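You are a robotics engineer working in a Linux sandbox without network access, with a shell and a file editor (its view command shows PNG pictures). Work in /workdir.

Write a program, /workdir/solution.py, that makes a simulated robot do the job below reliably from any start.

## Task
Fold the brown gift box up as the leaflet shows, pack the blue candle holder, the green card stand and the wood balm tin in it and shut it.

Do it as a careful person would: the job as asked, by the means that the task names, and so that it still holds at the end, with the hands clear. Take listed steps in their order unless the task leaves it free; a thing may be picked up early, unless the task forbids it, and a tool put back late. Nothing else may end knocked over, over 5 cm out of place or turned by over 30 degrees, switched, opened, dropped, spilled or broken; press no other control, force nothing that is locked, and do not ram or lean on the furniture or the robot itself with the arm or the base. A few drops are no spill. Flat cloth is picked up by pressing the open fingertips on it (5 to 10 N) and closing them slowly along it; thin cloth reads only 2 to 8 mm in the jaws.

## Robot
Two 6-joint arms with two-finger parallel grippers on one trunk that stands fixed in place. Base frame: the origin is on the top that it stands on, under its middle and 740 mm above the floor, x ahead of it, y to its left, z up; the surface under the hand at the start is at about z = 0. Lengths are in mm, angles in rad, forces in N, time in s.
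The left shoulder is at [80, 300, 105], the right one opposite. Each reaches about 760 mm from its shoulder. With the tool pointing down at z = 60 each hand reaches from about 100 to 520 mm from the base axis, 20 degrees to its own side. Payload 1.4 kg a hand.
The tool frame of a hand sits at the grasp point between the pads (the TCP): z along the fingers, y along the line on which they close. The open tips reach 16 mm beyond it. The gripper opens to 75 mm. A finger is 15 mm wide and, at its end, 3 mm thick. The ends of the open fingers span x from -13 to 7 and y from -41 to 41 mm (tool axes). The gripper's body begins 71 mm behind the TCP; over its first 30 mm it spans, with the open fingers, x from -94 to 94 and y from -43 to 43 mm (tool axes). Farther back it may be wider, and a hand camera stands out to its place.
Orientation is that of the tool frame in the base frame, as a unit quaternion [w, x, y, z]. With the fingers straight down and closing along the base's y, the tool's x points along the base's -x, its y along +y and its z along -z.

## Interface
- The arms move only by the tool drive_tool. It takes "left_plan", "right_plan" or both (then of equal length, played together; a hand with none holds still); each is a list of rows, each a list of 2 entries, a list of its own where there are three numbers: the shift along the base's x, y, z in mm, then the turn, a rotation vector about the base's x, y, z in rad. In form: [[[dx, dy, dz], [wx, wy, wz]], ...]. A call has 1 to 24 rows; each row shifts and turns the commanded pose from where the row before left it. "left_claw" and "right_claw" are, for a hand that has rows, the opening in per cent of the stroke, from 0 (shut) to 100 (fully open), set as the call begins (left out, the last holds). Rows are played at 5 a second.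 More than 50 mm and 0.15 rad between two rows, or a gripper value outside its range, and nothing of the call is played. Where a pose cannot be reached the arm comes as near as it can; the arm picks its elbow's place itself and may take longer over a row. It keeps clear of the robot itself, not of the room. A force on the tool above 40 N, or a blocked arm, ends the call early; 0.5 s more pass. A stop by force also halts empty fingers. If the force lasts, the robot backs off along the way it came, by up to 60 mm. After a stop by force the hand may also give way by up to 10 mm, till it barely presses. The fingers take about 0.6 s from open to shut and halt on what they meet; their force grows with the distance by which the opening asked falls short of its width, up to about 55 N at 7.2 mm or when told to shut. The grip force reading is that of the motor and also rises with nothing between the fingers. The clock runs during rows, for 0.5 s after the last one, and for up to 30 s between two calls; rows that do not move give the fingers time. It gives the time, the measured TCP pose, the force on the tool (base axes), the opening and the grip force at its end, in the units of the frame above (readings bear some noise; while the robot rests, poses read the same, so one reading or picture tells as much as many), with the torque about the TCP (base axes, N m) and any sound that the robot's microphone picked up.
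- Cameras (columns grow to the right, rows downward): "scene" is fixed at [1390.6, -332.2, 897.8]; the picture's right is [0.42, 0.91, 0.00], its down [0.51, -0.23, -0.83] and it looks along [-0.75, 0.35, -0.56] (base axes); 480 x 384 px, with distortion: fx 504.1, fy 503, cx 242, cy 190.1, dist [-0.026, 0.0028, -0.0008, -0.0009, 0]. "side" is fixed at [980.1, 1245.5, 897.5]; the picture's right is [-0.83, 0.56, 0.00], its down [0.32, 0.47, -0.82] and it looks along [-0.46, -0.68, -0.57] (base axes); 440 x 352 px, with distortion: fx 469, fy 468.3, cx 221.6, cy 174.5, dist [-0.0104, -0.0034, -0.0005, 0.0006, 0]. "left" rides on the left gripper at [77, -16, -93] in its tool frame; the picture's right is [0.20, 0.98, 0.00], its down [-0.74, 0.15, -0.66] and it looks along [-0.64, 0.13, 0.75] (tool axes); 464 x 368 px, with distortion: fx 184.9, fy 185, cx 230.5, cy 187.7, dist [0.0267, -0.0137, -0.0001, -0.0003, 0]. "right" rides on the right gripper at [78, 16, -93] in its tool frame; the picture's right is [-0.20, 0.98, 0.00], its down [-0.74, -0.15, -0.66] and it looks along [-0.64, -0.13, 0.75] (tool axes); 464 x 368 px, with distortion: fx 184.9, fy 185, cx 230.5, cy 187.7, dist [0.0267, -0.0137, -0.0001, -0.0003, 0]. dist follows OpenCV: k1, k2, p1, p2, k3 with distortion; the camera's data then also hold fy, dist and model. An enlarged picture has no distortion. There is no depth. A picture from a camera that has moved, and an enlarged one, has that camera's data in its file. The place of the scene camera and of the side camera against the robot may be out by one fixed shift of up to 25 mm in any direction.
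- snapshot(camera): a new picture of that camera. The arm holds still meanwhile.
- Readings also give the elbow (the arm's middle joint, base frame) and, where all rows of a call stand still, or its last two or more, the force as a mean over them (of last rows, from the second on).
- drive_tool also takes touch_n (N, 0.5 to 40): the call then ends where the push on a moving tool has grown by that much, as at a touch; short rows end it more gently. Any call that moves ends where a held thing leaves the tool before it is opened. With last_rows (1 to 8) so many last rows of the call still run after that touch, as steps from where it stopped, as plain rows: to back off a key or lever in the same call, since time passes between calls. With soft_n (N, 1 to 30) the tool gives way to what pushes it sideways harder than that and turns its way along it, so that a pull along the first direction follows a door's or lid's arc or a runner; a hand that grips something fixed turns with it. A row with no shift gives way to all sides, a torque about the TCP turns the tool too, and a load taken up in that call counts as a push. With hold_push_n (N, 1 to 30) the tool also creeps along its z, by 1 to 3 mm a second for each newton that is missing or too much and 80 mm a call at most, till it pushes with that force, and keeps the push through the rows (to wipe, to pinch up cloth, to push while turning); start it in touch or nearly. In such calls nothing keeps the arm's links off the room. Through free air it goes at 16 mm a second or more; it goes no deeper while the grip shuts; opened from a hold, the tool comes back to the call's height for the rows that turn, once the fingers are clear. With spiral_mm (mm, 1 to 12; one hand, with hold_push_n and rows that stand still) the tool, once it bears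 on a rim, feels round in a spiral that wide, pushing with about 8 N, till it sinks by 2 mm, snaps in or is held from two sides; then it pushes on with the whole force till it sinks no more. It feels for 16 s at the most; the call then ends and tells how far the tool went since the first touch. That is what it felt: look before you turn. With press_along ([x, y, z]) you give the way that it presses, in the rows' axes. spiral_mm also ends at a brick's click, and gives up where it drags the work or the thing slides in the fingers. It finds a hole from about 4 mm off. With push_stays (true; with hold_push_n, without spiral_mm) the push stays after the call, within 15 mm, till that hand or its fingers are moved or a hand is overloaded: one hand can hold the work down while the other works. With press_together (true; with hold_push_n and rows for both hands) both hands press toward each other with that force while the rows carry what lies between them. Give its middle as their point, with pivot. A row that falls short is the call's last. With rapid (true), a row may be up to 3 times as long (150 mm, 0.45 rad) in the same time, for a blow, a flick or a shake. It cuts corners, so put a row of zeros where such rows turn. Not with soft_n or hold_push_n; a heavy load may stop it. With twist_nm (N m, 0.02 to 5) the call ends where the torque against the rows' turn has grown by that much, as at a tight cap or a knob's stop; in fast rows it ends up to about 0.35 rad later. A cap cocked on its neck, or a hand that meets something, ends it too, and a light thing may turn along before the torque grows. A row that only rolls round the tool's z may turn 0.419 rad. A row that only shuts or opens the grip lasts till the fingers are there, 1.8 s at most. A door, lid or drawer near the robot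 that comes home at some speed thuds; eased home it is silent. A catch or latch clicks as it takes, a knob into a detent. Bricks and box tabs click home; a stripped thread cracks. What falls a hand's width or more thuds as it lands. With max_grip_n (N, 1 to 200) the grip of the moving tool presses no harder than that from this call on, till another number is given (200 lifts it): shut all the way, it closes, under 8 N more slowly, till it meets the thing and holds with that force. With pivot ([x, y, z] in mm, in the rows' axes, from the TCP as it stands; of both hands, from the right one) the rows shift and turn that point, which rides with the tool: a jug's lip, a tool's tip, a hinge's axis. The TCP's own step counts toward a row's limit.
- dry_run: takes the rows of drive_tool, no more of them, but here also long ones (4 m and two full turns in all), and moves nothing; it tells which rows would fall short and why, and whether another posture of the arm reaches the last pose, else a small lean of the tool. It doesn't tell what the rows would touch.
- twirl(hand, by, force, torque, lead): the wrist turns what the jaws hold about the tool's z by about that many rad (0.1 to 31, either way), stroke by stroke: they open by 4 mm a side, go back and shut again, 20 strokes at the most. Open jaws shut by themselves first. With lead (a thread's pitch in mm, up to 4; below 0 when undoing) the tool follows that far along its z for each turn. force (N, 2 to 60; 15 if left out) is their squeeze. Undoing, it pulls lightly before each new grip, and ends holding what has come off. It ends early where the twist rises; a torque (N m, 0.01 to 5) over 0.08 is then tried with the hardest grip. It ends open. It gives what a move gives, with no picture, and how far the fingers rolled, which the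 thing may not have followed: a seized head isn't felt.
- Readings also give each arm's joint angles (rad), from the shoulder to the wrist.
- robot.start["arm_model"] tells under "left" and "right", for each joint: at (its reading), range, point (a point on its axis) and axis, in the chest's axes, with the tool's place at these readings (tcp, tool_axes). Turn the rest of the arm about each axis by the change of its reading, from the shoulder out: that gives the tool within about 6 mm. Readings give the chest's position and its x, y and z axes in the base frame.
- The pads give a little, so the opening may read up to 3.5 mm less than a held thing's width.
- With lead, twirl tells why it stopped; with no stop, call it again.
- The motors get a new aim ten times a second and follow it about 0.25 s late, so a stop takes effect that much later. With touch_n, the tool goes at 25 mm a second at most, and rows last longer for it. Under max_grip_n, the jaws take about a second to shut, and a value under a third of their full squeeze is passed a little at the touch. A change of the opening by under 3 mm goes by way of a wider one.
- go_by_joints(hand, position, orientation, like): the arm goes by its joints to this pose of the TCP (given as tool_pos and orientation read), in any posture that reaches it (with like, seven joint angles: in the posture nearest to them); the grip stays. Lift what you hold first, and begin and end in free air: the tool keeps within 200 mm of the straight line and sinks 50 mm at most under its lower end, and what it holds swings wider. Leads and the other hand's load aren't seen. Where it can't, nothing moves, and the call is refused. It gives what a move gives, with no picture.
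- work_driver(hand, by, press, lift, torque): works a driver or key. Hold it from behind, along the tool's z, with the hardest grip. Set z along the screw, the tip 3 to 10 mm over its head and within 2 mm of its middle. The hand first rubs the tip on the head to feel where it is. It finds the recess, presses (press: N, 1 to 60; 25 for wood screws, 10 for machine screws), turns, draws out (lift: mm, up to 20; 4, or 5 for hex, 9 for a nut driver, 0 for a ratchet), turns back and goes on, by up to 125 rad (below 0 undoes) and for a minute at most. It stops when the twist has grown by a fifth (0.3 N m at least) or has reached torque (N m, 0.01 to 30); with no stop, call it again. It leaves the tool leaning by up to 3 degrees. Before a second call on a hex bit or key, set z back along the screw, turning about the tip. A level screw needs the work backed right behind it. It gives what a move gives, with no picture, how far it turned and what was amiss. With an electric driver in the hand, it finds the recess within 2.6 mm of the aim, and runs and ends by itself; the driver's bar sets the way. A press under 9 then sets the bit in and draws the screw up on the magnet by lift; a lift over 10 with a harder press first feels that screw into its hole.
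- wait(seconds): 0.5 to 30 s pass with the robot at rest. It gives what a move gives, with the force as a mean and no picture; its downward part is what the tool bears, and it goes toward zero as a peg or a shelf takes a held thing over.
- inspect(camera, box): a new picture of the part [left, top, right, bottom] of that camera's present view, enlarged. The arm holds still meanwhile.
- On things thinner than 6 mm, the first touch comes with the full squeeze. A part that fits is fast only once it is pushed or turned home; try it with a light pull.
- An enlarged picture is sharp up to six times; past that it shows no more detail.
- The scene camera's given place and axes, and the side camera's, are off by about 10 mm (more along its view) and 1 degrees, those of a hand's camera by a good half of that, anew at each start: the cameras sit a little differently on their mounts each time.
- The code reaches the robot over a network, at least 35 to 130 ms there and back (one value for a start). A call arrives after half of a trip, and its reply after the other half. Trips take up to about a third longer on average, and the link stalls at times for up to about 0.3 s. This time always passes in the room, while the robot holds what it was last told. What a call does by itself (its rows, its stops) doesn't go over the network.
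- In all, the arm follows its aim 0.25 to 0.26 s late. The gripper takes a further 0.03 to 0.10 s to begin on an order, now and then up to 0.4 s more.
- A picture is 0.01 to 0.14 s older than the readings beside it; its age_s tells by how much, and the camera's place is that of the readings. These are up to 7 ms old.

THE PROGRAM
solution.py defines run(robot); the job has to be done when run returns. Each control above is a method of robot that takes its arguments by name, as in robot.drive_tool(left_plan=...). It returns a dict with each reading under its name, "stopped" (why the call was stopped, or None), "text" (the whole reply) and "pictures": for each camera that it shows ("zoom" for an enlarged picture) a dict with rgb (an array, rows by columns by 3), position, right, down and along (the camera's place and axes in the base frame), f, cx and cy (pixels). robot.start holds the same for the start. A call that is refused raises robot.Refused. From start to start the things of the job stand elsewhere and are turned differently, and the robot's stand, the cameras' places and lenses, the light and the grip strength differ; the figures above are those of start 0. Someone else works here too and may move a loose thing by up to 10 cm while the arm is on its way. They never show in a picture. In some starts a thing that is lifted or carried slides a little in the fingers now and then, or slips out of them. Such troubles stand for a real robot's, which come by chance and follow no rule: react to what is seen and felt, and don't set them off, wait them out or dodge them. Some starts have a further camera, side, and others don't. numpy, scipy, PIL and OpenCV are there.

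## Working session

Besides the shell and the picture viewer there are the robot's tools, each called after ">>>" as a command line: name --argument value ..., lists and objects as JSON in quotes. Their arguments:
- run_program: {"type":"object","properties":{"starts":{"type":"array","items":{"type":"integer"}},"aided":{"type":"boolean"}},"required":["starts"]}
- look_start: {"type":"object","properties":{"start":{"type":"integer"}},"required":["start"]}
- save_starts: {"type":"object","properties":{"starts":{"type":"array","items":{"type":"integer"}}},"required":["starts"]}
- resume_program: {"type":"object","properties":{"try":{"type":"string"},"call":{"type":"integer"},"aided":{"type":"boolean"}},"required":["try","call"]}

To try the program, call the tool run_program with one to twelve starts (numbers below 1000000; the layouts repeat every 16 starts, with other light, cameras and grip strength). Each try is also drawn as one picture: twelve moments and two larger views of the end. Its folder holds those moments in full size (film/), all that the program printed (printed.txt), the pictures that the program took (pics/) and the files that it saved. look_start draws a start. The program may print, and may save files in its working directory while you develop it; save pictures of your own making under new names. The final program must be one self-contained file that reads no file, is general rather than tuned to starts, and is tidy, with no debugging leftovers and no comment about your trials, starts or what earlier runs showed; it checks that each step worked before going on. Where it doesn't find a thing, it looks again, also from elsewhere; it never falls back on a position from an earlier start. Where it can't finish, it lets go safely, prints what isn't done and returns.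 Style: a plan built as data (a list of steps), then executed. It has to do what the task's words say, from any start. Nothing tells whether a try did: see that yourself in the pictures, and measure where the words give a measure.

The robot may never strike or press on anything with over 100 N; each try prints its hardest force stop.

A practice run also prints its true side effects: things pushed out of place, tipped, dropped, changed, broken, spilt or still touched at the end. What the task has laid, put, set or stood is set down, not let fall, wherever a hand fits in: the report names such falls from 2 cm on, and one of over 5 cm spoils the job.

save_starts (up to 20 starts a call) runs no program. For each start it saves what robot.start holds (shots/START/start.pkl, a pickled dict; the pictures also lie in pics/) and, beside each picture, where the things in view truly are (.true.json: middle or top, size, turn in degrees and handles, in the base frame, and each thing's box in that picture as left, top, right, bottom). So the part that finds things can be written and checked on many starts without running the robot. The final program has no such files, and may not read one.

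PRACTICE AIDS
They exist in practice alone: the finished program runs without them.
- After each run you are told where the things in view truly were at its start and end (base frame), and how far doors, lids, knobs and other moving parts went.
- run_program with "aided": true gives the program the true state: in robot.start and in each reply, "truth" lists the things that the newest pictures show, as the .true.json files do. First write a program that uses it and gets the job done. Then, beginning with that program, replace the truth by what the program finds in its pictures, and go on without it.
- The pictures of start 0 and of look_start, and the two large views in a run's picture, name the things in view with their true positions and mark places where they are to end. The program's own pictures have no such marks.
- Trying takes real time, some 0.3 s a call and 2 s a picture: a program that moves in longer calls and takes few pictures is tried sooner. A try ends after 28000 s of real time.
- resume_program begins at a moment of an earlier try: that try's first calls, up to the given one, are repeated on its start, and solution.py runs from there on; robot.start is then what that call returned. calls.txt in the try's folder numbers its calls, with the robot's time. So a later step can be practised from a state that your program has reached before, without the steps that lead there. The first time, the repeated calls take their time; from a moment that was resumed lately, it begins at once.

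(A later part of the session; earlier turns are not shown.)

View /workdir/pics/m0.png

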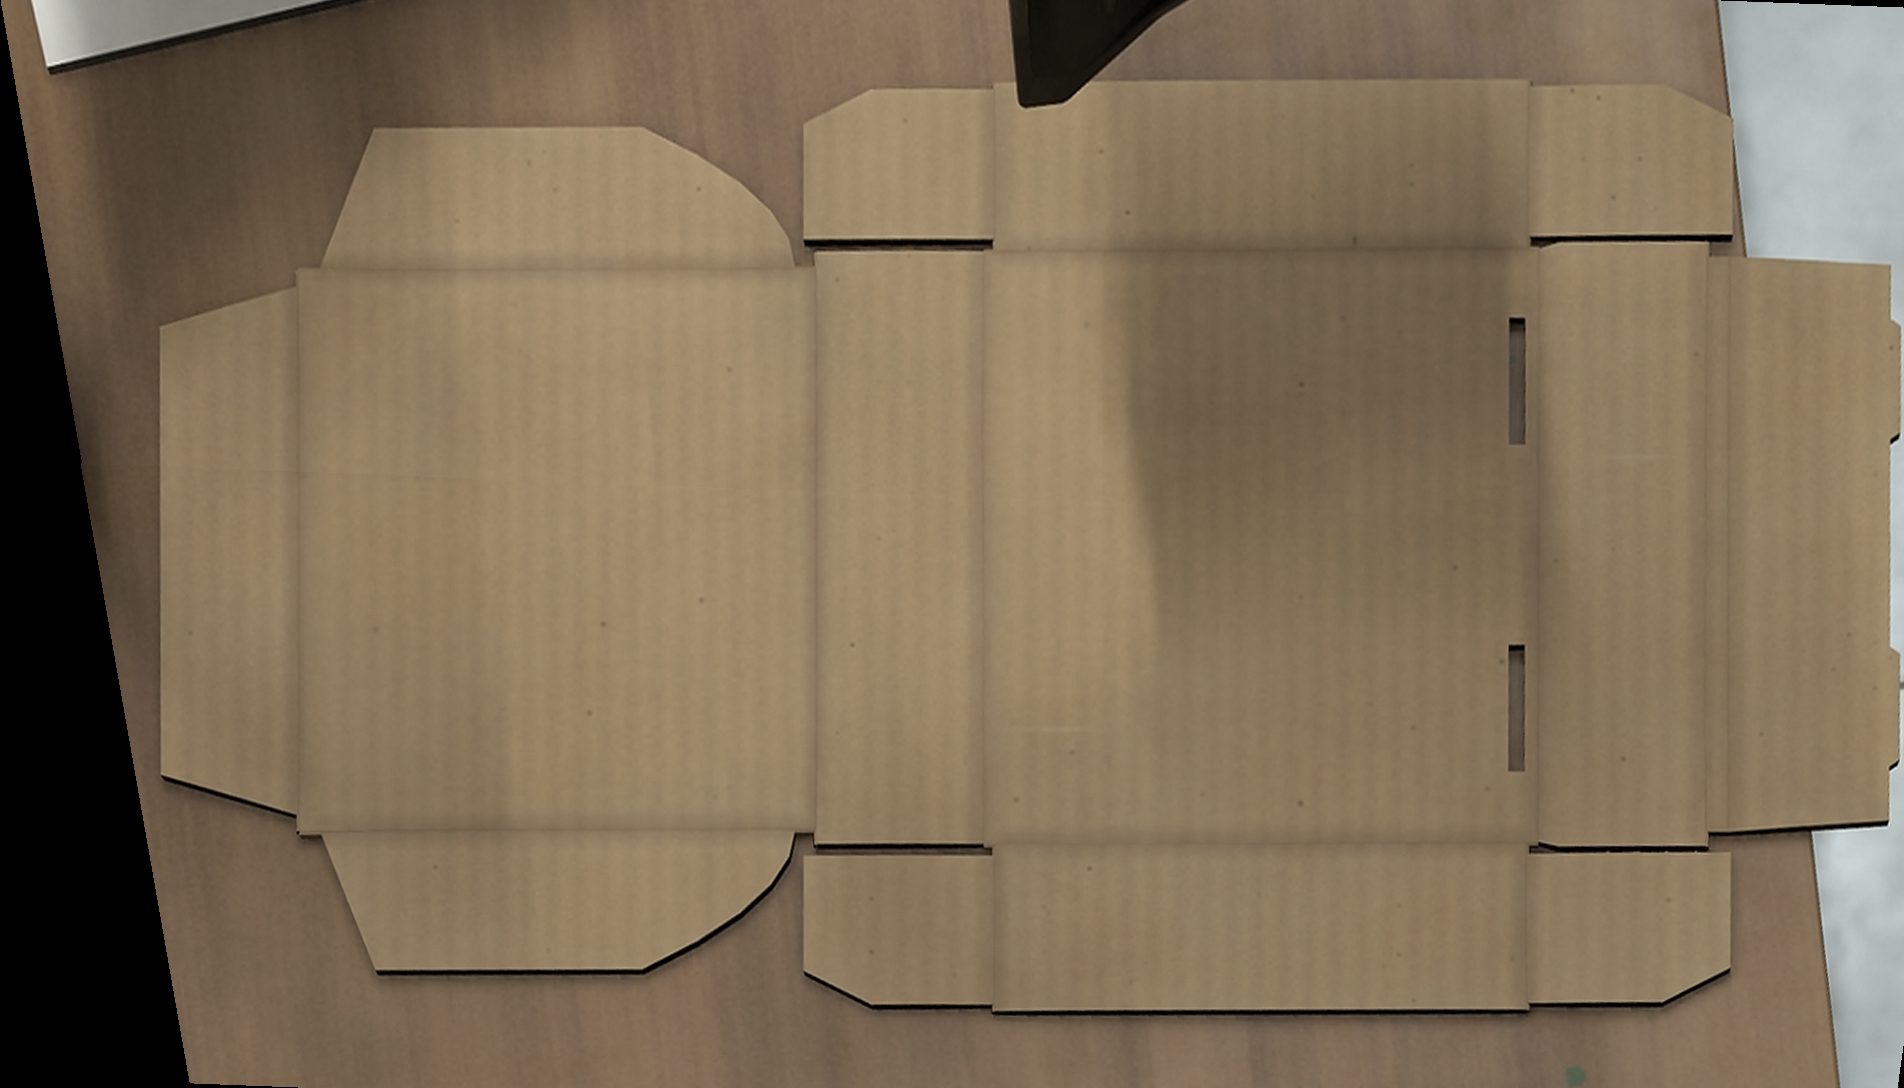

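```bash
cd /workdir
mkdir -p dev; cat > dev/kin.py <<'E'
import numpy as np
from scipy.spatial.transform import Rotation as Ro
def rot(v): return Ro.from_rotvec(v).as_matrix()
def rotvec(R): return Ro.from_matrix(R).as_rotvec()
def qmat(q): return Ro.from_quat([q[1],q[2],q[3],q[0]]).as_matrix()
def unit(v): v=np.asarray(v,float); return v/np.linalg.norm(v)
def axrot(a,t):
    K=np.array([[0,-a[2],a[1]],[a[2],0,-a[0]],[-a[1],a[0],0]])
    return np.eye(3)+np.sin(t)*K+(1-np.cos(t))*K@K
J=[0,1,3,4,5,6]
class Chain:
    def __init__(s,start,side):
        m=start['arm_model'][side]; c=np.array(start['chest position'])
        s.at=np.array(m['at'])[J]; s.rng=np.array(m['range'])[J]
        s.pt=np.array(m['point'])[J]+c; s.ax=np.array([unit(m['axis'][j]) for j in J])
        s.tcp=np.array(m['tcp'])+c; s.R=Ro.from_matrix(np.array(m['tool_axes']).T).as_matrix()
    def fk(s,q,full=False):
        R=np.eye(3); t=np.zeros(3); P=[];A=[]
        for i in range(6):
            P.append(R@s.pt[i]+t); A.append(R@s.ax[i])
            r=axrot(s.ax[i],q[i]-s.at[i]); t=t+R@(s.pt[i]-r@s.pt[i]); R=R@r
        if full: return R@s.tcp+t,R@s.R,np.array(P),np.array(A)
        return R@s.tcp+t,R@s.R
    def ik(s,p,R,q=None,n=60):
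        q=np.array(s.at if q is None else q,float)
        for k in range(n):
            pp,RR,P,A=s.fk(q,True)
            e=np.r_[p-pp,200*rotvec(R@RR.T)]
            if np.linalg.norm(e)<0.05: break
            Jm=np.vstack([np.cross(A,pp-P).T,200*A.T])
            d=np.linalg.solve(Jm.T@Jm+20*np.eye(6),Jm.T@e); d*=min(1,0.4/np.abs(d).max())
            q=q+d
        return q,np.linalg.norm(e)
    def margin(s,q): return np.minimum(q-s.rng[:,0],s.rng[:,1]-q)
DOWN=np.diag([-1.,1,-1])
def Rz(a): return axrot([0,0,1],np.radians(a))
def Ry(a): return axrot([0,1,0],np.radians(a))
def Rx(a): return axrot([1,0,0],np.radians(a))
E
cat > solution.py <<'E'
import sys; sys.path.insert(0,'/workdir/dev')
from kin import *
import pickle,time
def run(robot):
    log=[];f=open('out.txt','w')
    def d(tag,**k):
        r=robot.drive_tool(**k); log.append((tag,r))
        print(tag,r['t'],r['left_tool_pos'],r['left_orientation'],r['left_contact_force'],r['stopped'],r['left_joint angles'],file=f); return r
    Z=[0,0,0]
    for i in range(3): d('zero',left_plan=[[Z,Z]])
    for i in range(3):
        d('dn',left_plan=[[[0,0,-25],Z]]*2); d('up',left_plan=[[[0,0,25],Z]]*2)
    d('dn',left_plan=[[[0,0,-25],Z]]*2)
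    for i in range(2):
        d('x+',left_plan=[[[25,0,0],Z]]*2); d('x-',left_plan=[[[-25,0,0],Z]]*2)
    for i in range(2):
        d('y-',left_plan=[[[0,-25,0],Z]]*2); d('y+',left_plan=[[[0,25,0],Z]]*2)
    for i in range(8): d('y-1',left_plan=[[[0,-1,0],Z]])
    for i in range(8): d('z+1',left_plan=[[[0,0,1],Z]])
    for i in range(8): d('z-1',left_plan=[[[0,0,-1],Z]])
    r=d('touch',left_plan=[[[0,0,-5],Z]]*20,touch_n=6,left_claw=0); print(r['text'],file=f)
    for i in range(2): d('zero',left_plan=[[Z,Z]])
    for i in range(8): d('z-2',left_plan=[[[0,0,-2],Z]])
    for i in range(8): d('z+4',left_plan=[[[0,0,4],Z]])
    d('up',left_plan=[[[0,0,25],Z]]*2)
    r=robot.go_by_joints(hand='left',position=[400,250,120],orientation=[0,0,1,0]); print(r['text'],file=f)
    for i in range(2): d('zero',left_plan=[[Z,Z]])
    pickle.dump(log,open('log.pkl','wb'))
E
```

```text
(no output)
```

>>> run_program --starts '[13]'

```text
start 13: the program ran to its end; ended at 56 s after 65 calls; force stops 0; side effects: none; picture: runs/004_start13/film.png
truly, at the start (base frame, mm): brown gift box middle [448.0, 233.0, 2.0], turned 83.0 degrees; blue candle holder middle [328.0, -23.0, 14.0], turned 86.0 degrees; brown gift box inside top [446.0, 233.0, 3.0], turned 83.0 degrees; green card stand middle [413.0, -29.0, 14.0], turned 86.0 degrees; wood balm tin middle [498.0, -34.0, 14.0], turned 86.0 degrees; folded green t-shirt middle [455.0, -245.0, 31.0], turned 91.0 degrees; folded green t-shirt middle [445.0, -249.0, 10.0], turned 89.0 degrees; brown gift box right back ear middle [356.0, 355.0, 2.0], turned to 0.0 degrees (shut 90.0, open 0.0); brown gift box back wall middle [342.0, 245.0, 2.0], turned to -0.0 degrees (shut 90.0, open 0.0); brown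 gift box right side middle [461.0, 343.0, 2.0], turned to 0.0 degrees (shut 90.0, open 0.0); brown gift box right lid wing middle [251.0, 357.0, 2.0], turned to 0.0 degrees (shut 90.0, open 0.0); brown gift box lid middle [242.0, 256.0, 2.0], turned to 0.0 degrees (shut 90.0, open 0.0); brown gift box right front ear middle [567.0, 330.0, 2.0], turned to -0.0 degrees (shut 90.0, open 0.0); brown gift box front wall middle [554.0, 220.0, 2.0], turned to -0.0 degrees (shut 90.0, open 0.0); brown gift box left back ear middle [330.0, 134.0, 2.0], turned to 0.0 degrees (shut 90.0, open 0.0); brown gift box left side middle [435.0, 122.0, 2.0], turned to 0.0 degrees (shut 90.0, open 0.0)
truly, at the end (base frame, mm): brown gift box middle [448.0, 233.0, 2.0], turned 83.0 degrees; blue candle holder middle [328.0, -23.0, 14.0], turned 86.0 degrees; brown gift box inside top [446.0, 233.0, 3.0], turned 83.0 degrees; green card stand middle [413.0, -29.0, 14.0], turned 86.0 degrees; wood balm tin middle [498.0, -34.0, 14.0], turned 86.0 degrees; folded green t-shirt middle [455.0, -245.0, 31.0], turned 91.0 degrees; brown gift box back wall middle [342.0, 245.0, 2.0], turned to 0.1 degrees (shut 90.0, open 0.0); folded green t-shirt middle [445.0, -249.0, 10.0], turned 89.0 degrees; brown gift box right side middle [461.0, 343.0, 2.0], turned to 0.1 degrees (shut 90.0, open 0.0); brown gift box right back ear middle [356.0, 355.0, 2.0], turned to 0.1 degrees (shut 90.0, open 0.0); brown gift box left side middle [435.0, 122.0, 2.0], turned to 0.0 degrees (shut 90.0, open 0.0); brown gift box left back ear middle [330.0, 134.0, 2.0], turned to 0.1 degrees (shut 90.0, open 0.0); brown gift box front wall middle [553.0, 220.0, 2.0], turned to -0.0 degrees (shut 90.0, open 0.0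); brown gift box lid middle [242.0, 256.0, 2.0], turned to -0.1 degrees (shut 90.0, open 0.0); blue t-shirt middle [208.0, -283.0, 31.0], its own corners (two of the hem, then the upper outer ends) [[285.0, -276.0, 1.0], [213.0, -286.0, 1.0], [157.0, -182.0, 1.0], [262.0, -358.0, 1.0]], the middle of its top edge [123.0, -259.0, 5.0], 20% lying open; brown gift box right lid wing middle [250.0, 357.0, 2.0], turned to 0.0 degrees (shut 90.0, open 0.0)
truly, parts that move: brown gift box right back ear turns from 90 (shut) to 0 (open) degrees: 0 at the start, 0 to 0.1 on the way, 0.1 at the end; brown gift box back wall turns from 90 (shut) to 0 (open) degrees: -0 at the start, -0 to 0.2 on the way, 0.1 at the end; brown gift box right side turns from 90 (shut) to 0 (open) degrees: 0 at the start, 0 to 0.1 on the way, 0.1 at the end; brown gift box right lid wing turns from 90 (shut) to 0 (open) degrees: 0 at the start, 0 to 0 on the way, 0 at the end; brown gift box lid turns from 90 (shut) to 0 (open) degrees: 0 at the start, -0.1 to 0 on the way, -0.1 at the end; brown gift box right front ear turns from 90 (shut) to 0 (open) degrees: -0 at the start, -0 to -0 on the way, -0 at the end; brown gift box front wall turns from 90 (shut) to 0 (open) degrees: -0 at the start, -0 to -0 on the way, -0 at the end; brown gift box left back ear turns from 90 (shut) to 0 (open) degrees: 0 at the start, 0 to 0.1 on the way, 0.1 at the end
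```

```bash
cd /workdir; grep -v right_ runs/004*/out.txt
```

```text
zero 0.8 [398.7, 297.4, 123.6] [0.003, -0.002, 1.0, -0.003] [0.4, -0.3, 0.2] None [0.005, 0.429, 0.0, 1.306, 1.401, 1.566, 0.007]
zero 1.6 [398.7, 297.4, 123.6] [0.003, -0.002, 1.0, -0.003] [0.1, 0.1, -0.7] None [0.005, 0.429, 0.0, 1.306, 1.401, 1.566, 0.007]
zero 2.4 [398.7, 297.4, 123.6] [0.003, -0.002, 1.0, -0.003] [0.2, -0.2, -0.2] None [0.005, 0.429, 0.0, 1.306, 1.401, 1.566, 0.007]
dn 3.4 [399.0, 297.1, 74.9] [0.004, -0.002, 1.0, -0.003] [-0.6, 0.2, 1.5] None [0.005, 0.433, 0.0, 1.494, 1.206, 1.566, 0.009]
up 4.3 [398.3, 297.1, 121.8] [0.002, -0.001, 1.0, -0.003] [-1.0, -0.4, -1.9] None [0.005, 0.429, 0.0, 1.312, 1.395, 1.566, 0.009]
dn 5.3 [399.0, 297.2, 75.1] [0.004, -0.002, 1.0, -0.003] [1.2, 0.4, 0.1] None [0.005, 0.433, 0.0, 1.492, 1.21, 1.566, 0.009]
up 6.4 [399.1, 297.0, 122.8] [0.003, -0.001, 1.0, -0.003] [-1.7, -0.6, -1.0] None [0.005, 0.431, 0.0, 1.307, 1.398, 1.566, 0.007]
dn 7.3 [399.0, 296.8, 74.3] [0.003, -0.001, 1.0, -0.003] [0.0, 0.6, 1.2] None [0.007, 0.433, 0.0, 1.496, 1.204, 1.566, 0.009]
up 8.3 [398.9, 297.2, 122.5] [0.003, -0.002, 1.0, -0.003] [-1.5, 0.4, -1.4] None [0.005, 0.431, 0.0, 1.307, 1.398, 1.566, 0.007]
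dn 9.3 [398.3, 296.9, 74.8] [0.003, -0.001, 1.0, -0.003] [0.0, 0.9, 0.3] None [0.005, 0.431, 0.0, 1.497, 1.206, 1.566, 0.009]
x+ 10.2 [449.6, 297.3, 73.9] [0.005, -0.002, 1.0, -0.003] [-3.7, -0.8, -0.9] None [0.003, 0.648, 0.0, 1.169, 1.316, 1.566, 0.009]
x- 11.2 [398.9, 297.0, 72.6] [0.0, -0.002, 1.0, -0.003] [4.7, 0.9, 0.5] None [0.005, 0.44, 0.0, 1.494, 1.208, 1.566, 0.009]
x+ 12.2 [448.6, 296.9, 73.4] [0.005, -0.002, 1.0, -0.003] [-3.9, 0.7, -1.6] None [0.005, 0.642, 0.0, 1.178, 1.311, 1.567, 0.009]
x- 13.2 [397.7, 297.6, 72.9] [0.001, -0.002, 1.0, -0.003] [2.9, 0.1, 0.0] None [0.003, 0.435, 0.0, 1.501, 1.206, 1.566, 0.007]
y- 14.1 [398.6, 248.1, 73.6] [0.003, 0.001, 1.0, -0.003] [-0.7, 0.6, -0.1] None [0.133, 0.445, 0.0, 1.484, 1.206, 1.566, 0.133]
y+ 15.1 [397.7, 296.9, 73.3] [0.001, -0.003, 1.0, -0.003] [-0.9, -1.1, -1.0] None [0.005, 0.435, 0.0, 1.499, 1.206, 1.566, 0.012]
y- 16.1 [398.2, 247.7, 74.8] [0.004, 0.001, 1.0, -0.004] [-0.2, -0.1, 0.3] None [0.134, 0.442, 0.0, 1.482, 1.21, 1.566, 0.133]
y+ 17.1 [397.2, 297.4, 73.1] [0.0, -0.004, 1.0, -0.003] [3.7, -0.2, 0.2] None [0.003, 0.433, 0.0, 1.503, 1.206, 1.566, 0.01]
y-1 17.9 [397.1, 296.3, 73.0] [0.0, -0.003, 1.0, -0.003] [0.8, 1.1, 0.1] None [0.007, 0.433, 0.0, 1.501, 1.206, 1.566, 0.012]
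y-1 18.6 [398.2, 295.2, 73.7] [0.002, -0.001, 1.0, -0.003] [-0.3, 0.1, -0.1] None [0.01, 0.435, 0.0, 1.497, 1.208, 1.566, 0.012]
y-1 19.4 [398.4, 294.6, 73.9] [0.002, 0.0, 1.0, -0.003] [-0.8, 0.1, -1.2] None [0.012, 0.435, 0.0, 1.497, 1.206, 1.566, 0.012]
y-1 20.2 [398.5, 293.8, 73.8] [0.002, 0.001, 1.0, -0.003] [-1.5, -0.6, -0.4] None [0.014, 0.435, 0.0, 1.496, 1.206, 1.566, 0.014]
y-1 20.9 [398.2, 293.1, 73.8] [0.002, 0.001, 1.0, -0.003] [1.4, 0.3, 0.2] None [0.016, 0.433, 0.0, 1.497, 1.206, 1.566, 0.016]
y-1 21.7 [398.6, 291.8, 74.0] [0.002, 0.001, 1.0, -0.003] [-0.8, 0.9, -0.2] None [0.019, 0.435, 0.0, 1.496, 1.206, 1.566, 0.017]
y-1 22.5 [398.9, 291.2, 74.4] [0.003, 0.001, 1.0, -0.003] [-2.2, 0.7, -1.2] None [0.021, 0.435, 0.0, 1.494, 1.206, 1.566, 0.021]
y-1 23.3 [398.7, 289.5, 74.4] [0.003, 0.0, 1.0, -0.003] [0.9, 0.6, 0.3] None [0.024, 0.435, 0.0, 1.496, 1.206, 1.566, 0.024]
z+1 24.0 [398.7, 289.5, 74.4] [0.003, 0.0, 1.0, -0.003] [0.4, 0.4, 0.2] None [0.024, 0.435, 0.0, 1.496, 1.206, 1.566, 0.024]
z+1 24.8 [398.6, 289.9, 74.7] [0.003, 0.0, 1.0, -0.003] [-0.8, 0.3, -0.8] None [0.024, 0.435, 0.0, 1.492, 1.21, 1.566, 0.024]
z+1 25.6 [399.0, 289.8, 75.5] [0.003, 0.0, 1.0, -0.003] [-1.3, -0.6, -1.0] None [0.024, 0.435, 0.0, 1.491, 1.211, 1.566, 0.026]
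z+1 26.3 [399.2, 289.8, 76.7] [0.004, -0.001, 1.0, -0.003] [-1.3, 0.3, -0.6] None [0.024, 0.435, 0.0, 1.485, 1.216, 1.566, 0.026]
z+1 27.1 [398.6, 290.2, 77.6] [0.003, -0.001, 1.0, -0.002] [0.6, -0.3, -0.7] None [0.024, 0.433, 0.0, 1.484, 1.22, 1.566, 0.026]
z+1 27.9 [398.8, 289.4, 78.8] [0.003, 0.0, 1.0, -0.002] [-0.6, -0.7, -1.3] None [0.026, 0.433, 0.0, 1.478, 1.225, 1.566, 0.026]
z+1 28.6 [399.2, 289.9, 79.7] [0.003, -0.001, 1.0, -0.002] [-0.6, 0.2, -1.2] None [0.024, 0.433, 0.0, 1.475, 1.229, 1.566, 0.026]
z+1 29.4 [398.3, 289.5, 80.5] [0.003, 0.0, 1.0, -0.002] [0.5, 0.3, -1.1] None [0.026, 0.431, 0.0, 1.475, 1.23, 1.566, 0.026]
z-1 30.2 [398.6, 289.8, 80.2] [0.003, -0.001, 1.0, -0.002] [1.2, 0.2, 1.0] None [0.024, 0.433, 0.0, 1.475, 1.229, 1.566, 0.026]
z-1 31.0 [398.5, 289.8, 80.2] [0.003, -0.001, 1.0, -0.002] [1.2, 0.3, 1.2] None [0.024, 0.433, 0.0, 1.475, 1.23, 1.566, 0.026]
z-1 31.8 [398.5, 289.9, 79.4] [0.002, -0.001, 1.0, -0.002] [1.6, 0.2, 0.7] None [0.024, 0.433, 0.0, 1.478, 1.227, 1.566, 0.026]
z-1 32.5 [398.4, 289.7, 78.0] [0.002, -0.001, 1.0, -0.002] [-0.1, 0.0, 1.4] None [0.024, 0.433, 0.0, 1.482, 1.223, 1.566, 0.026]
z-1 33.3 [398.3, 289.5, 76.7] [0.003, -0.001, 1.0, -0.002] [1.6, 0.1, 0.0] None [0.024, 0.433, 0.0, 1.487, 1.216, 1.566, 0.026]
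z-1 34.1 [398.2, 289.5, 76.7] [0.002, -0.001, 1.0, -0.002] [1.2, 0.7, 1.2] None [0.024, 0.433, 0.0, 1.487, 1.216, 1.566, 0.026]
z-1 34.8 [398.8, 289.4, 76.1] [0.003, -0.001, 1.0, -0.002] [-0.9, -0.2, 0.3] None [0.024, 0.433, 0.0, 1.489, 1.213, 1.566, 0.026]
z-1 35.6 [398.5, 289.6, 75.0] [0.003, -0.001, 1.0, -0.003] [0.7, -0.1, 0.3] None [0.024, 0.433, 0.0, 1.492, 1.21, 1.566, 0.026]
touch 38.9 [397.8, 290.0, 18.4] [0.002, -0.002, 1.0, -0.003] [-1.9, 1.2, -0.2] stopped in row 14 (left hand): the force on the tool changed by as much as was asked; the commanded pose now lies on the row's line, as far along as the tool got [0.024, 0.48, 0.0, 1.656, 1.002, 1.566, 0.026]
t: 38.9
left_tool_pos: [397.8, 290.0, 18.4]
left_orientation: [0.002, -0.002, 1.0, -0.003]
left_contact_force: [-1.9, 1.2, -0.2]
left_wrist_torque: [0.02, 0.01, 0.04]
left_opening: 0.1
left_gripper_force: 41.1
left_joint angles: [0.024, 0.48, 0.0, 1.656, 1.002, 1.566, 0.026]
left_elbow: [202.4, 295.7, 336.6]
left joints allow a turn about the tool's z of: [2.094, -2.094]
chest position: [-0.0, -0.1, 105.0]
chest axes: [[1.0, 0.0, 0.0], [0.0, 1.0, 0.0], [0.0, 0.0, 1.0]]
stopped in row 14 (left hand): the force on the tool changed by as much as was asked; the commanded pose now lies on the row's line, as far along as the tool got
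zero 39.6 [397.8, 290.0, 18.4] [0.003, -0.002, 1.0, -0.003] [-2.0, -0.1, 1.2] None [0.024, 0.48, 0.0, 1.655, 1.002, 1.566, 0.026]
zero 40.4 [397.9, 290.0, 18.4] [0.003, -0.002, 1.0, -0.003] [-2.7, 0.4, 0.2] None [0.024, 0.48, 0.0, 1.655, 1.002, 1.566, 0.026]
z-2 41.2 [398.0, 289.9, 18.0] [0.002, -0.002, 1.0, -0.003] [-2.7, 0.2, 1.7] None [0.024, 0.48, 0.0, 1.655, 1.002, 1.566, 0.026]
z-2 42.0 [398.1, 289.7, 17.5] [0.002, -0.002, 1.0, -0.003] [-0.4, -0.8, 6.5] None [0.024, 0.482, 0.0, 1.656, 1.0, 1.566, 0.028]
z-2 42.7 [398.0, 289.7, 17.1] [0.002, -0.002, 1.0, -0.003] [1.0, 0.0, 12.2] None [0.024, 0.482, 0.0, 1.656, 0.998, 1.566, 0.028]
z-2 43.5 [397.9, 289.8, 16.8] [0.002, -0.002, 1.0, -0.003] [3.5, 0.1, 15.3] None [0.024, 0.482, 0.0, 1.66, 0.997, 1.566, 0.028]
z-2 44.2 [397.7, 289.7, 16.3] [0.003, -0.002, 1.0, -0.003] [3.9, 0.0, 20.0] None [0.024, 0.48, 0.0, 1.663, 0.993, 1.566, 0.028]
z-2 45.0 [397.4, 289.6, 16.1] [0.003, -0.001, 1.0, -0.003] [1.5, 0.9, 22.3] None [0.024, 0.482, 0.0, 1.665, 0.991, 1.566, 0.028]
z-2 45.8 [395.6, 289.8, 14.4] [0.0, -0.001, 1.0, -0.003] [2.4, -0.3, 24.7] None [0.024, 0.48, 0.0, 1.672, 0.99, 1.566, 0.028]
z-2 46.5 [395.4, 290.1, 13.9] [0.0, -0.002, 1.0, -0.003] [3.3, -0.2, 28.4] None [0.024, 0.482, 0.0, 1.674, 0.988, 1.566, 0.026]
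z+4 47.3 [397.1, 289.5, 15.7] [0.003, -0.001, 1.0, -0.003] [2.2, -0.6, 21.6] None [0.024, 0.48, 0.0, 1.665, 0.991, 1.566, 0.028]
z+4 48.1 [397.6, 289.3, 16.7] [0.003, -0.001, 1.0, -0.003] [2.0, -0.2, 16.3] None [0.026, 0.48, 0.0, 1.663, 0.993, 1.566, 0.028]
z+4 48.9 [397.9, 289.4, 17.3] [0.003, -0.001, 1.0, -0.003] [-2.0, -0.4, 7.1] None [0.024, 0.478, 0.0, 1.66, 0.995, 1.566, 0.028]
z+4 49.6 [398.4, 289.5, 18.5] [0.003, -0.001, 1.0, -0.003] [-2.7, -0.1, -0.1] None [0.024, 0.48, 0.0, 1.655, 1.0, 1.566, 0.028]
z+4 50.4 [398.6, 289.6, 21.1] [0.003, -0.002, 1.0, -0.003] [-1.1, 0.0, -1.0] None [0.024, 0.478, 0.0, 1.646, 1.012, 1.566, 0.028]
z+4 51.2 [398.5, 289.3, 24.1] [0.001, -0.001, 1.0, -0.003] [0.1, 0.4, -1.1] None [0.026, 0.476, 0.0, 1.635, 1.028, 1.566, 0.028]
z+4 51.9 [398.3, 289.6, 27.9] [0.001, -0.001, 1.0, -0.003] [0.2, 0.2, -1.5] None [0.024, 0.473, 0.0, 1.628, 1.038, 1.566, 0.028]
z+4 52.7 [398.3, 289.7, 31.9] [0.001, -0.002, 1.0, -0.003] [0.8, -0.4, -1.4] None [0.024, 0.468, 0.0, 1.618, 1.054, 1.566, 0.026]
up 53.7 [398.8, 290.0, 81.5] [0.001, -0.002, 1.0, -0.003] [0.0, -0.1, -0.6] None [0.023, 0.435, 0.0, 1.466, 1.239, 1.566, 0.026]
t: 54.5
left_tool_pos: [399.5, 249.6, 120.0]
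left_orientation: [0.0, 0.002, 1.0, 0.0]
left_contact_force: [-2.6, 0.5, -1.3]
left_wrist_torque: [-0.03, -0.02, 0.0]
left_opening: 0.1
left_gripper_force: 41.8
left_joint angles: [0.131, 0.452, 0.0, 1.29, 1.4, 1.571, 0.129]
left_elbow: [195.8, 279.6, 344.8]
chest position: [-0.0, -0.1, 105.0]
chest axes: [[1.0, 0.0, 0.0], [0.0, 1.0, 0.0], [0.0, 0.0, 1.0]]
zero 55.3 [399.6, 249.5, 120.1] [0.001, 0.002, 1.0, -0.001] [0.6, 0.6, 0.4] None [0.131, 0.452, 0.0, 1.29, 1.4, 1.569, 0.127]
zero 56.1 [399.6, 249.5, 120.0] [0.001, 0.002, 1.0, -0.001] [0.2, -0.1, -0.7] None [0.131, 0.452, 0.0, 1.29, 1.4, 1.569, 0.127]
```

```bash
cd /workdir
cat > dev/rig.py <<'E'
from kin import *
import pickle,time
class Rig:
    def __init__(s,robot):
        s.robot=robot; s.last=robot.start; s.log=[('start',robot.start)]; s.f=open('out.txt','w')
        st=robot.start if 'arm_model' in robot.start else pickle.load(open('/workdir/shots/0/start.pkl','rb'))
        s.ch={h:Chain(st,h) for h in('left','right')}
        s.cmd={h:s.read(h) for h in s.ch}
    def p(s,*a): print(*a,file=s.f,flush=True)
    def read(s,h): return np.array(s.last[h+'_tool_pos']),qmat(s.last[h+'_orientation'])
    def q(s,h): return np.array(s.last[h+'_joint angles'])[J]
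    def play(s,paths,claw={},**kw):
        n=max(len(v) for v in paths.values())
        paths={h:list(v)+[v[-1]]*(n-len(v)) for h,v in paths.items()}
        for i in range(0,n,24):
            k=dict(kw)
            for h,v in paths.items():
                rows=[];p0,R0=s.cmd[h]
                for p,R in v[i:i+24]:
                    rows.append([(p-p0).tolist(),rotvec(R@R0.T).tolist()]);p0,R0=p,R
                k[h+'_plan']=rows; s.cmd[h]=(p0,R0)
                if h in claw: k[h+'_claw']=claw[h]
            r=s.last=s.robot.drive_tool(**k)
            bad=[l for l in r['text'].split('\n') if 'out of reach' in l or 'stopped' in l or 'sound' in l or 'heard' in l]
            if bad: s.p('  !!',bad)
            if r['stopped'] or 'out of reach' in r['text']:
                for h in paths: s.cmd[h]=s.read(h)
                break
        return r
    def line(s,a,b,step=25,ang=0.12):
        w=rotvec(b[1]@a[1].T);pb=np.array(b[0],float);n=int(max(np.linalg.norm(pb-a[0])/step,np.linalg.norm(w)/ang))+1
        return [(a[0]+(pb-a[0])*t,rot(w*t)@a[1]) for t in np.arange(1,n+1)/n]
    def go(s,h,p,R=None,step=25,claw=None,**kw):
        R=s.cmd[h][1] if R is None else R
        return s.play({h:s.line(s.cmd[h],(p,R),step)},{} if claw is None else {h:claw},**kw)
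    def by(s,h,d,**kw): return s.go(h,s.cmd[h][0]+np.array(d),**kw)
    def goj(s,h,p,R,claw=None):
        c=s.ch[h];q0,_=c.ik(*s.cmd[h],s.q(h));q1,e=c.ik(np.array(p,float),R)
        if e>1 or c.margin(q1).min()<0.02: s.p('unreachable',h,p,q1.round(2),e); return None
        for n in range(1,200):
            P=[c.fk(q0+(q1-q0)*t) for t in np.arange(n+1)/n]
            if all(np.linalg.norm(a[0]-b[0])<45 and np.linalg.norm(rotvec(a[1]@b[1].T))<0.14 for a,b in zip(P,P[1:])): break
        return s.play({h:P[1:]},{} if claw is None else {h:claw})
    def snap(s,cam,tag=''):
        r=s.robot.snapshot(camera=cam); s.log.append((tag,r,s.last)); return r
    def zoom(s,cam,pt,w,tag=''):
        c=s.cams[cam] if cam in('scene','side') else None
        d=np.array(pt)-c['position'];z=d@c['along'];x=c['cx']+c['f']*(d@c['right'])/z;y=c['cy']+c['f']*(d@c['down'])/z
        H,W=c['rgb'].shape[:2]; a=min(w*c['f']/z/2,W/2-1);b=a*H/W
        x=np.clip(x,a,W-a);y=np.clip(y,b,H-b)
        r=s.robot.inspect(camera=cam,box=[int(round(v)) for v in(x-a,y-b,x+a,y+b)]); s.log.append((tag,r,s.last)); return r
    @property
    def cams(s):
        if not hasattr(s,'_c'):
            s._c={k:v for k,v in s.robot.start['pictures'].items() if k in('scene','side')}
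            for k in('scene','side'):
                if k not in s._c: s._c[k]=s.robot.snapshot(camera=k)['pictures'][k]
        return s._c
    def save(s): pickle.dump(s.log,open('log.pkl','wb'))
def frame(z,y):
    z=unit(z);y=unit(np.array(y)-z*(np.array(y)@z));return np.array([np.cross(y,z),y,z]).T
E
cat > dev/mont.py <<'E'
import sys,pickle,glob,cv2,numpy as np
def last(): return sorted(glob.glob('/workdir/runs/*'))[-1]
def mont(ims,cols=4,out='/workdir/pics/m0.png',sc=1):
    w,h=int(480*sc),int(384*sc)
    W=np.zeros((h*((len(ims)-1)//cols+1),w*min(cols,len(ims)),3),np.uint8)
    for i,(t,m) in enumerate(ims):
        m=cv2.resize(np.ascontiguousarray(m),(w,h),interpolation=cv2.INTER_AREA if sc<1 else cv2.INTER_CUBIC); cv2.putText(m,str(t),(4,16),0,0.5,(255,255,0),1)
        W[(i//cols)*h:(i//cols+1)*h,(i%cols)*w:(i%cols+1)*w]=m
    cv2.imwrite(out,W[...,::-1])
if __name__=='__main__':
    d=last() if len(sys.argv)<2 or sys.argv[1]=='-' else glob.glob('/workdir/runs/'+sys.argv[1]+'_*')[0]
    log=pickle.load(open(d+'/log.pkl','rb'))[1:]
    ims=[(f'{i} {e[0]}',list(e[1]['pictures'].values())[0]['rgb']) for i,e in enumerate(log)]
    if len(sys.argv)>2: ims=eval('ims['+sys.argv[2]+']') if ':' in sys.argv[2] else [ims[i] for i in eval('['+sys.argv[2]+']')]
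    mont(ims,int(sys.argv[3]) if len(sys.argv)>3 else 4,sc=float(sys.argv[4]) if len(sys.argv)>4 else 1)
E
cat > solution.py <<'E'
import sys; sys.path.insert(0,'/workdir/dev')
from rig import *
def run(robot):
    g=Rig(robot); cam=g.cams['scene']['position']
    p=np.array([500,150,330.]); d=unit(p-cam)
    z=unit(np.array([1,0,0])-d*d[0])
    for tag,R in(('x',frame(z,-np.cross(z,d))),('y',frame(z,d))):
        if tag=='x': R=frame(z,np.cross(z,-d))
        for claw in (100,0):
            g.goj('left',p,R,claw=claw); robot.wait(seconds=0.7)
            g.zoom('scene',p-z*40,140,'grip'+tag)
        g.zoom('scene',p-z*110,330,'grip'+tag)
    rng=np.random.default_rng(0)
    n=0
    while n<24:
        p=np.array([rng.uniform(330,560),rng.uniform(130,330),rng.uniform(60,220)])
        R=Rz(rng.uniform(-100,100))@rot(np.r_[rng.uniform(-.5,.5,2),0])@DOWN
        if g.goj('left',p,R,claw=100 if n%3 else 0): n+=1; g.snap('left','L')
    g.goj('left',[330,400,200],Ry(-40)@DOWN)
    n=0
    while n<16:
        p=np.array([rng.uniform(300,480),rng.uniform(50,250),rng.uniform(80,200)])
        R=Rz(rng.uniform(40,90))@Ry(-rng.uniform(10,60))@DOWN@Rz(rng.uniform(-100,100))
        if g.goj('right',p,R,claw=100 if n%3 else 0): n+=1; g.snap('right','R')
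    g.save()
E
```

```text
(no output)
```

>>> run_program --starts '[13]'

```text
start 13: the program ran to its end; ended at 126 s after 93 calls; force stops 0; side effects: none; picture: runs/005_start13/film.png
truly, at the start (base frame, mm): brown gift box middle [448.0, 233.0, 2.0], turned 83.0 degrees; blue candle holder middle [328.0, -23.0, 14.0], turned 86.0 degrees; brown gift box inside top [446.0, 233.0, 3.0], turned 83.0 degrees; green card stand middle [413.0, -29.0, 14.0], turned 86.0 degrees; wood balm tin middle [498.0, -34.0, 14.0], turned 86.0 degrees; folded green t-shirt middle [455.0, -245.0, 31.0], turned 91.0 degrees; folded green t-shirt middle [445.0, -249.0, 10.0], turned 89.0 degrees; brown gift box right back ear middle [356.0, 355.0, 2.0], turned to 0.0 degrees (shut 90.0, open 0.0); brown gift box back wall middle [342.0, 245.0, 2.0], turned to -0.0 degrees (shut 90.0, open 0.0); brown gift box right side middle [461.0, 343.0, 2.0], turned to 0.0 degrees (shut 90.0, open 0.0); brown gift box right lid wing middle [251.0, 357.0, 2.0], turned to 0.0 degrees (shut 90.0, open 0.0); brown gift box lid middle [242.0, 256.0, 2.0], turned to 0.0 degrees (shut 90.0, open 0.0); brown gift box right front ear middle [567.0, 330.0, 2.0], turned to -0.0 degrees (shut 90.0, open 0.0); brown gift box front wall middle [554.0, 220.0, 2.0], turned to -0.0 degrees (shut 90.0, open 0.0); brown gift box left back ear middle [330.0, 134.0, 2.0], turned to 0.0 degrees (shut 90.0, open 0.0); brown gift box left side middle [435.0, 122.0, 2.0], turned to 0.0 degrees (shut 90.0, open 0.0)
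truly, at the end (base frame, mm): brown gift box middle [448.0, 233.0, 2.0], turned 83.0 degrees; blue candle holder middle [328.0, -23.0, 14.0], turned 86.0 degrees; brown gift box inside top [446.0, 233.0, 3.0], turned 83.0 degrees; green card stand middle [413.0, -29.0, 14.0], turned 86.0 degrees; wood balm tin middle [498.0, -34.0, 14.0], turned 86.0 degrees; brown gift box left back ear middle [330.0, 134.0, 2.0], turned to 0.0 degrees (shut 90.0, open 0.0); brown gift box back wall middle [342.0, 245.0, 2.0], turned to -0.0 degrees (shut 90.0, open 0.0); brown gift box left side middle [435.0, 122.0, 2.0], turned to 0.0 degrees (shut 90.0, open 0.0); brown gift box left lid wing middle [227.0, 157.0, 2.0], turned to 0.0 degrees (shut 90.0, open 0.0); brown gift box lid middle [242.0, 256.0, 2.0], turned to 0.0 degrees (shut 90.0, open 0.0); brown gift box right back ear middle [356.0, 355.0, 2.0], turned to 0.0 degrees (shut 90.0, open 0.0); brown gift box right lid wing middle [251.0, 357.0, 2.0], turned to 0.0 degrees (shut 90.0, open 0.0); brown gift box right side middle [461.0, 343.0, 2.0], turned to 0.0 degrees (shut 90.0, open 0.0); brown gift box left front ear middle [542.0, 110.0, 2.0], turned to -0.0 degrees (shut 90.0, open 0.0); brown gift box front wall middle [554.0, 220.0, 2.0], turned to -0.0 degrees (shut 90.0, open 0.0); brown gift box lid flap middle [146.0, 268.0, 2.0], turned to 0.0 degrees (shut 90.0, open 0.0)
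truly, parts that move: brown gift box right back ear turns from 90 (shut) to 0 (open) degrees: 0 at the start, 0 to 0 on the way, 0 at the end; brown gift box back wall turns from 90 (shut) to 0 (open) degrees: -0 at the start, -0 to -0 on the way, -0 at the end; brown gift box right side turns from 90 (shut) to 0 (open) degrees: 0 at the start, 0 to 0 on the way, 0 at the end; brown gift box right lid wing turns from 90 (shut) to 0 (open) degrees: 0 at the start, 0 to 0 on the way, 0 at the end; brown gift box lid turns from 90 (shut) to 0 (open) degrees: 0 at the start, 0 to 0 on the way, 0 at the end; brown gift box right front ear turns from 90 (shut) to 0 (open) degrees: -0 at the start, -0 to -0 on the way, -0 at the end; brown gift box front wall turns from 90 (shut) to 0 (open) degrees: -0 at the start, -0 to -0 on the way, -0 at the end; brown gift box left back ear turns from 90 (shut) to 0 (open) degrees: 0 at the start, 0 to 0 on the way, 0 at the end
```

```bash
cd /workdir; grep -v unreach runs/005*/out.txt; python3 dev/mont.py - 0:6 3 1.3
```

```text
(no output)
```

View /workdir/pics/m0.png

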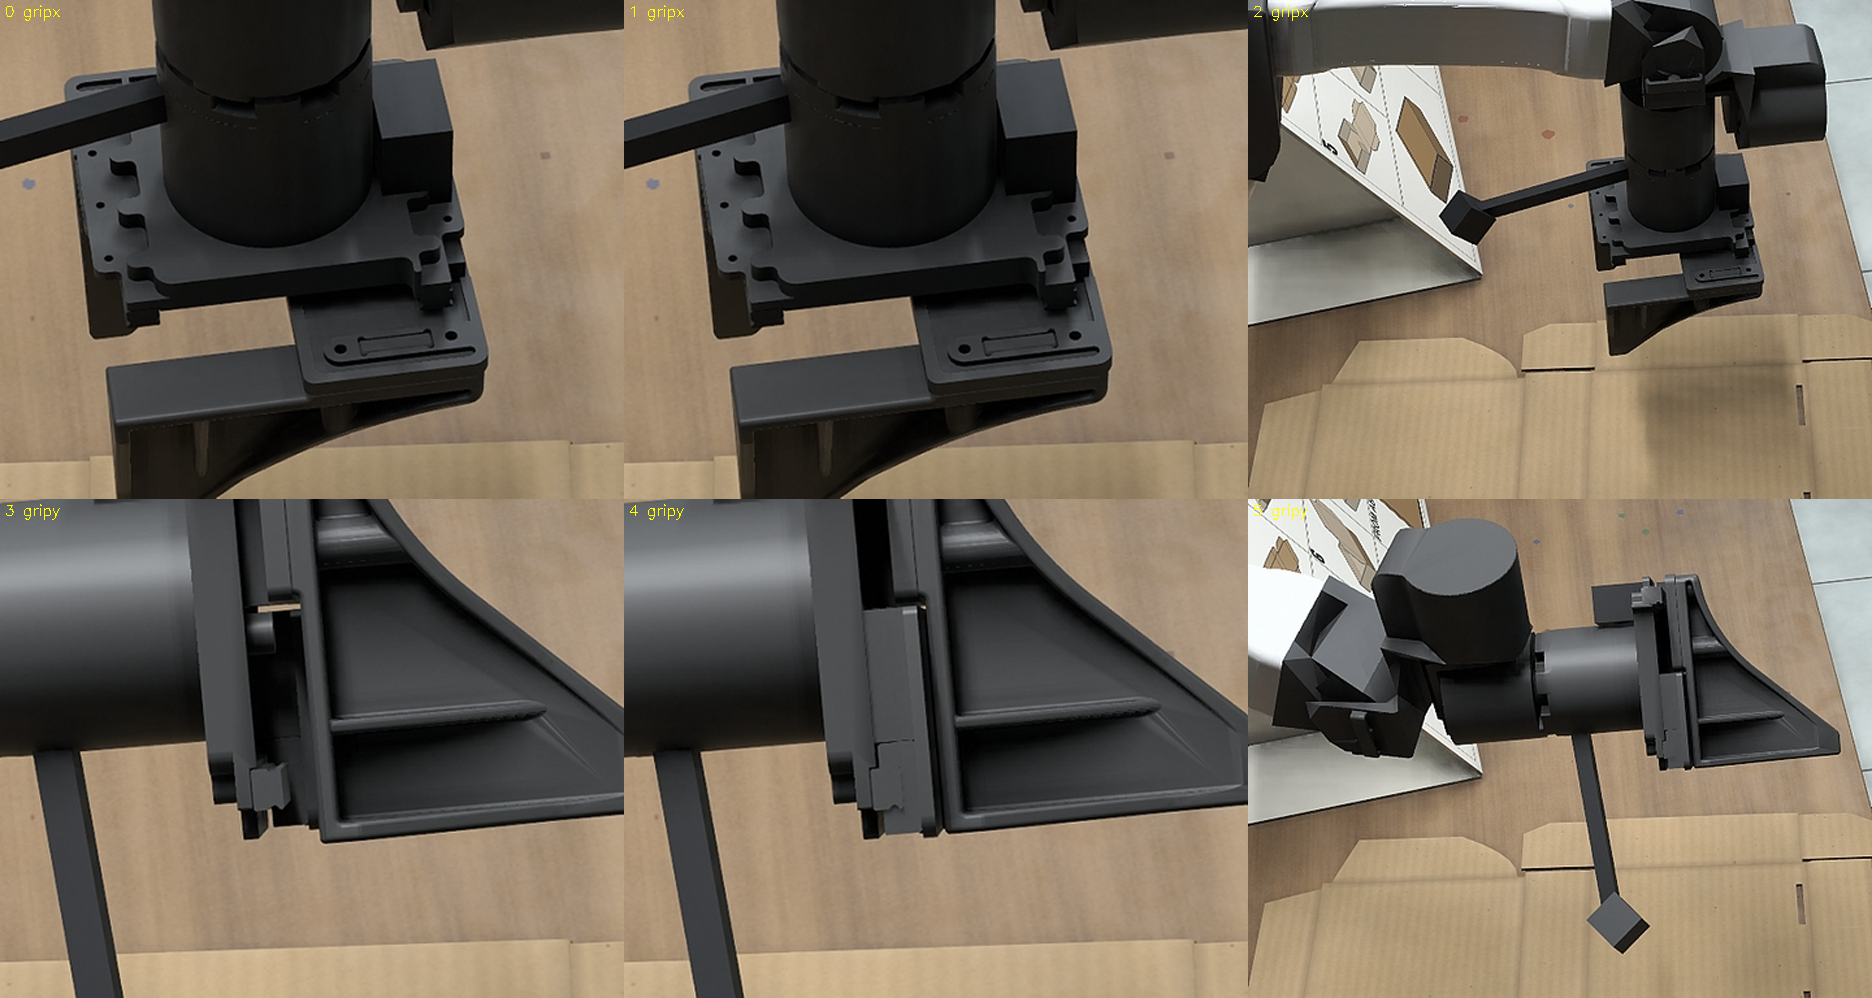

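```bash
cd /workdir; python3 dev/mont.py - 6,7,8,9,10,11,30,31 4 1
```

```text
(no output)
```

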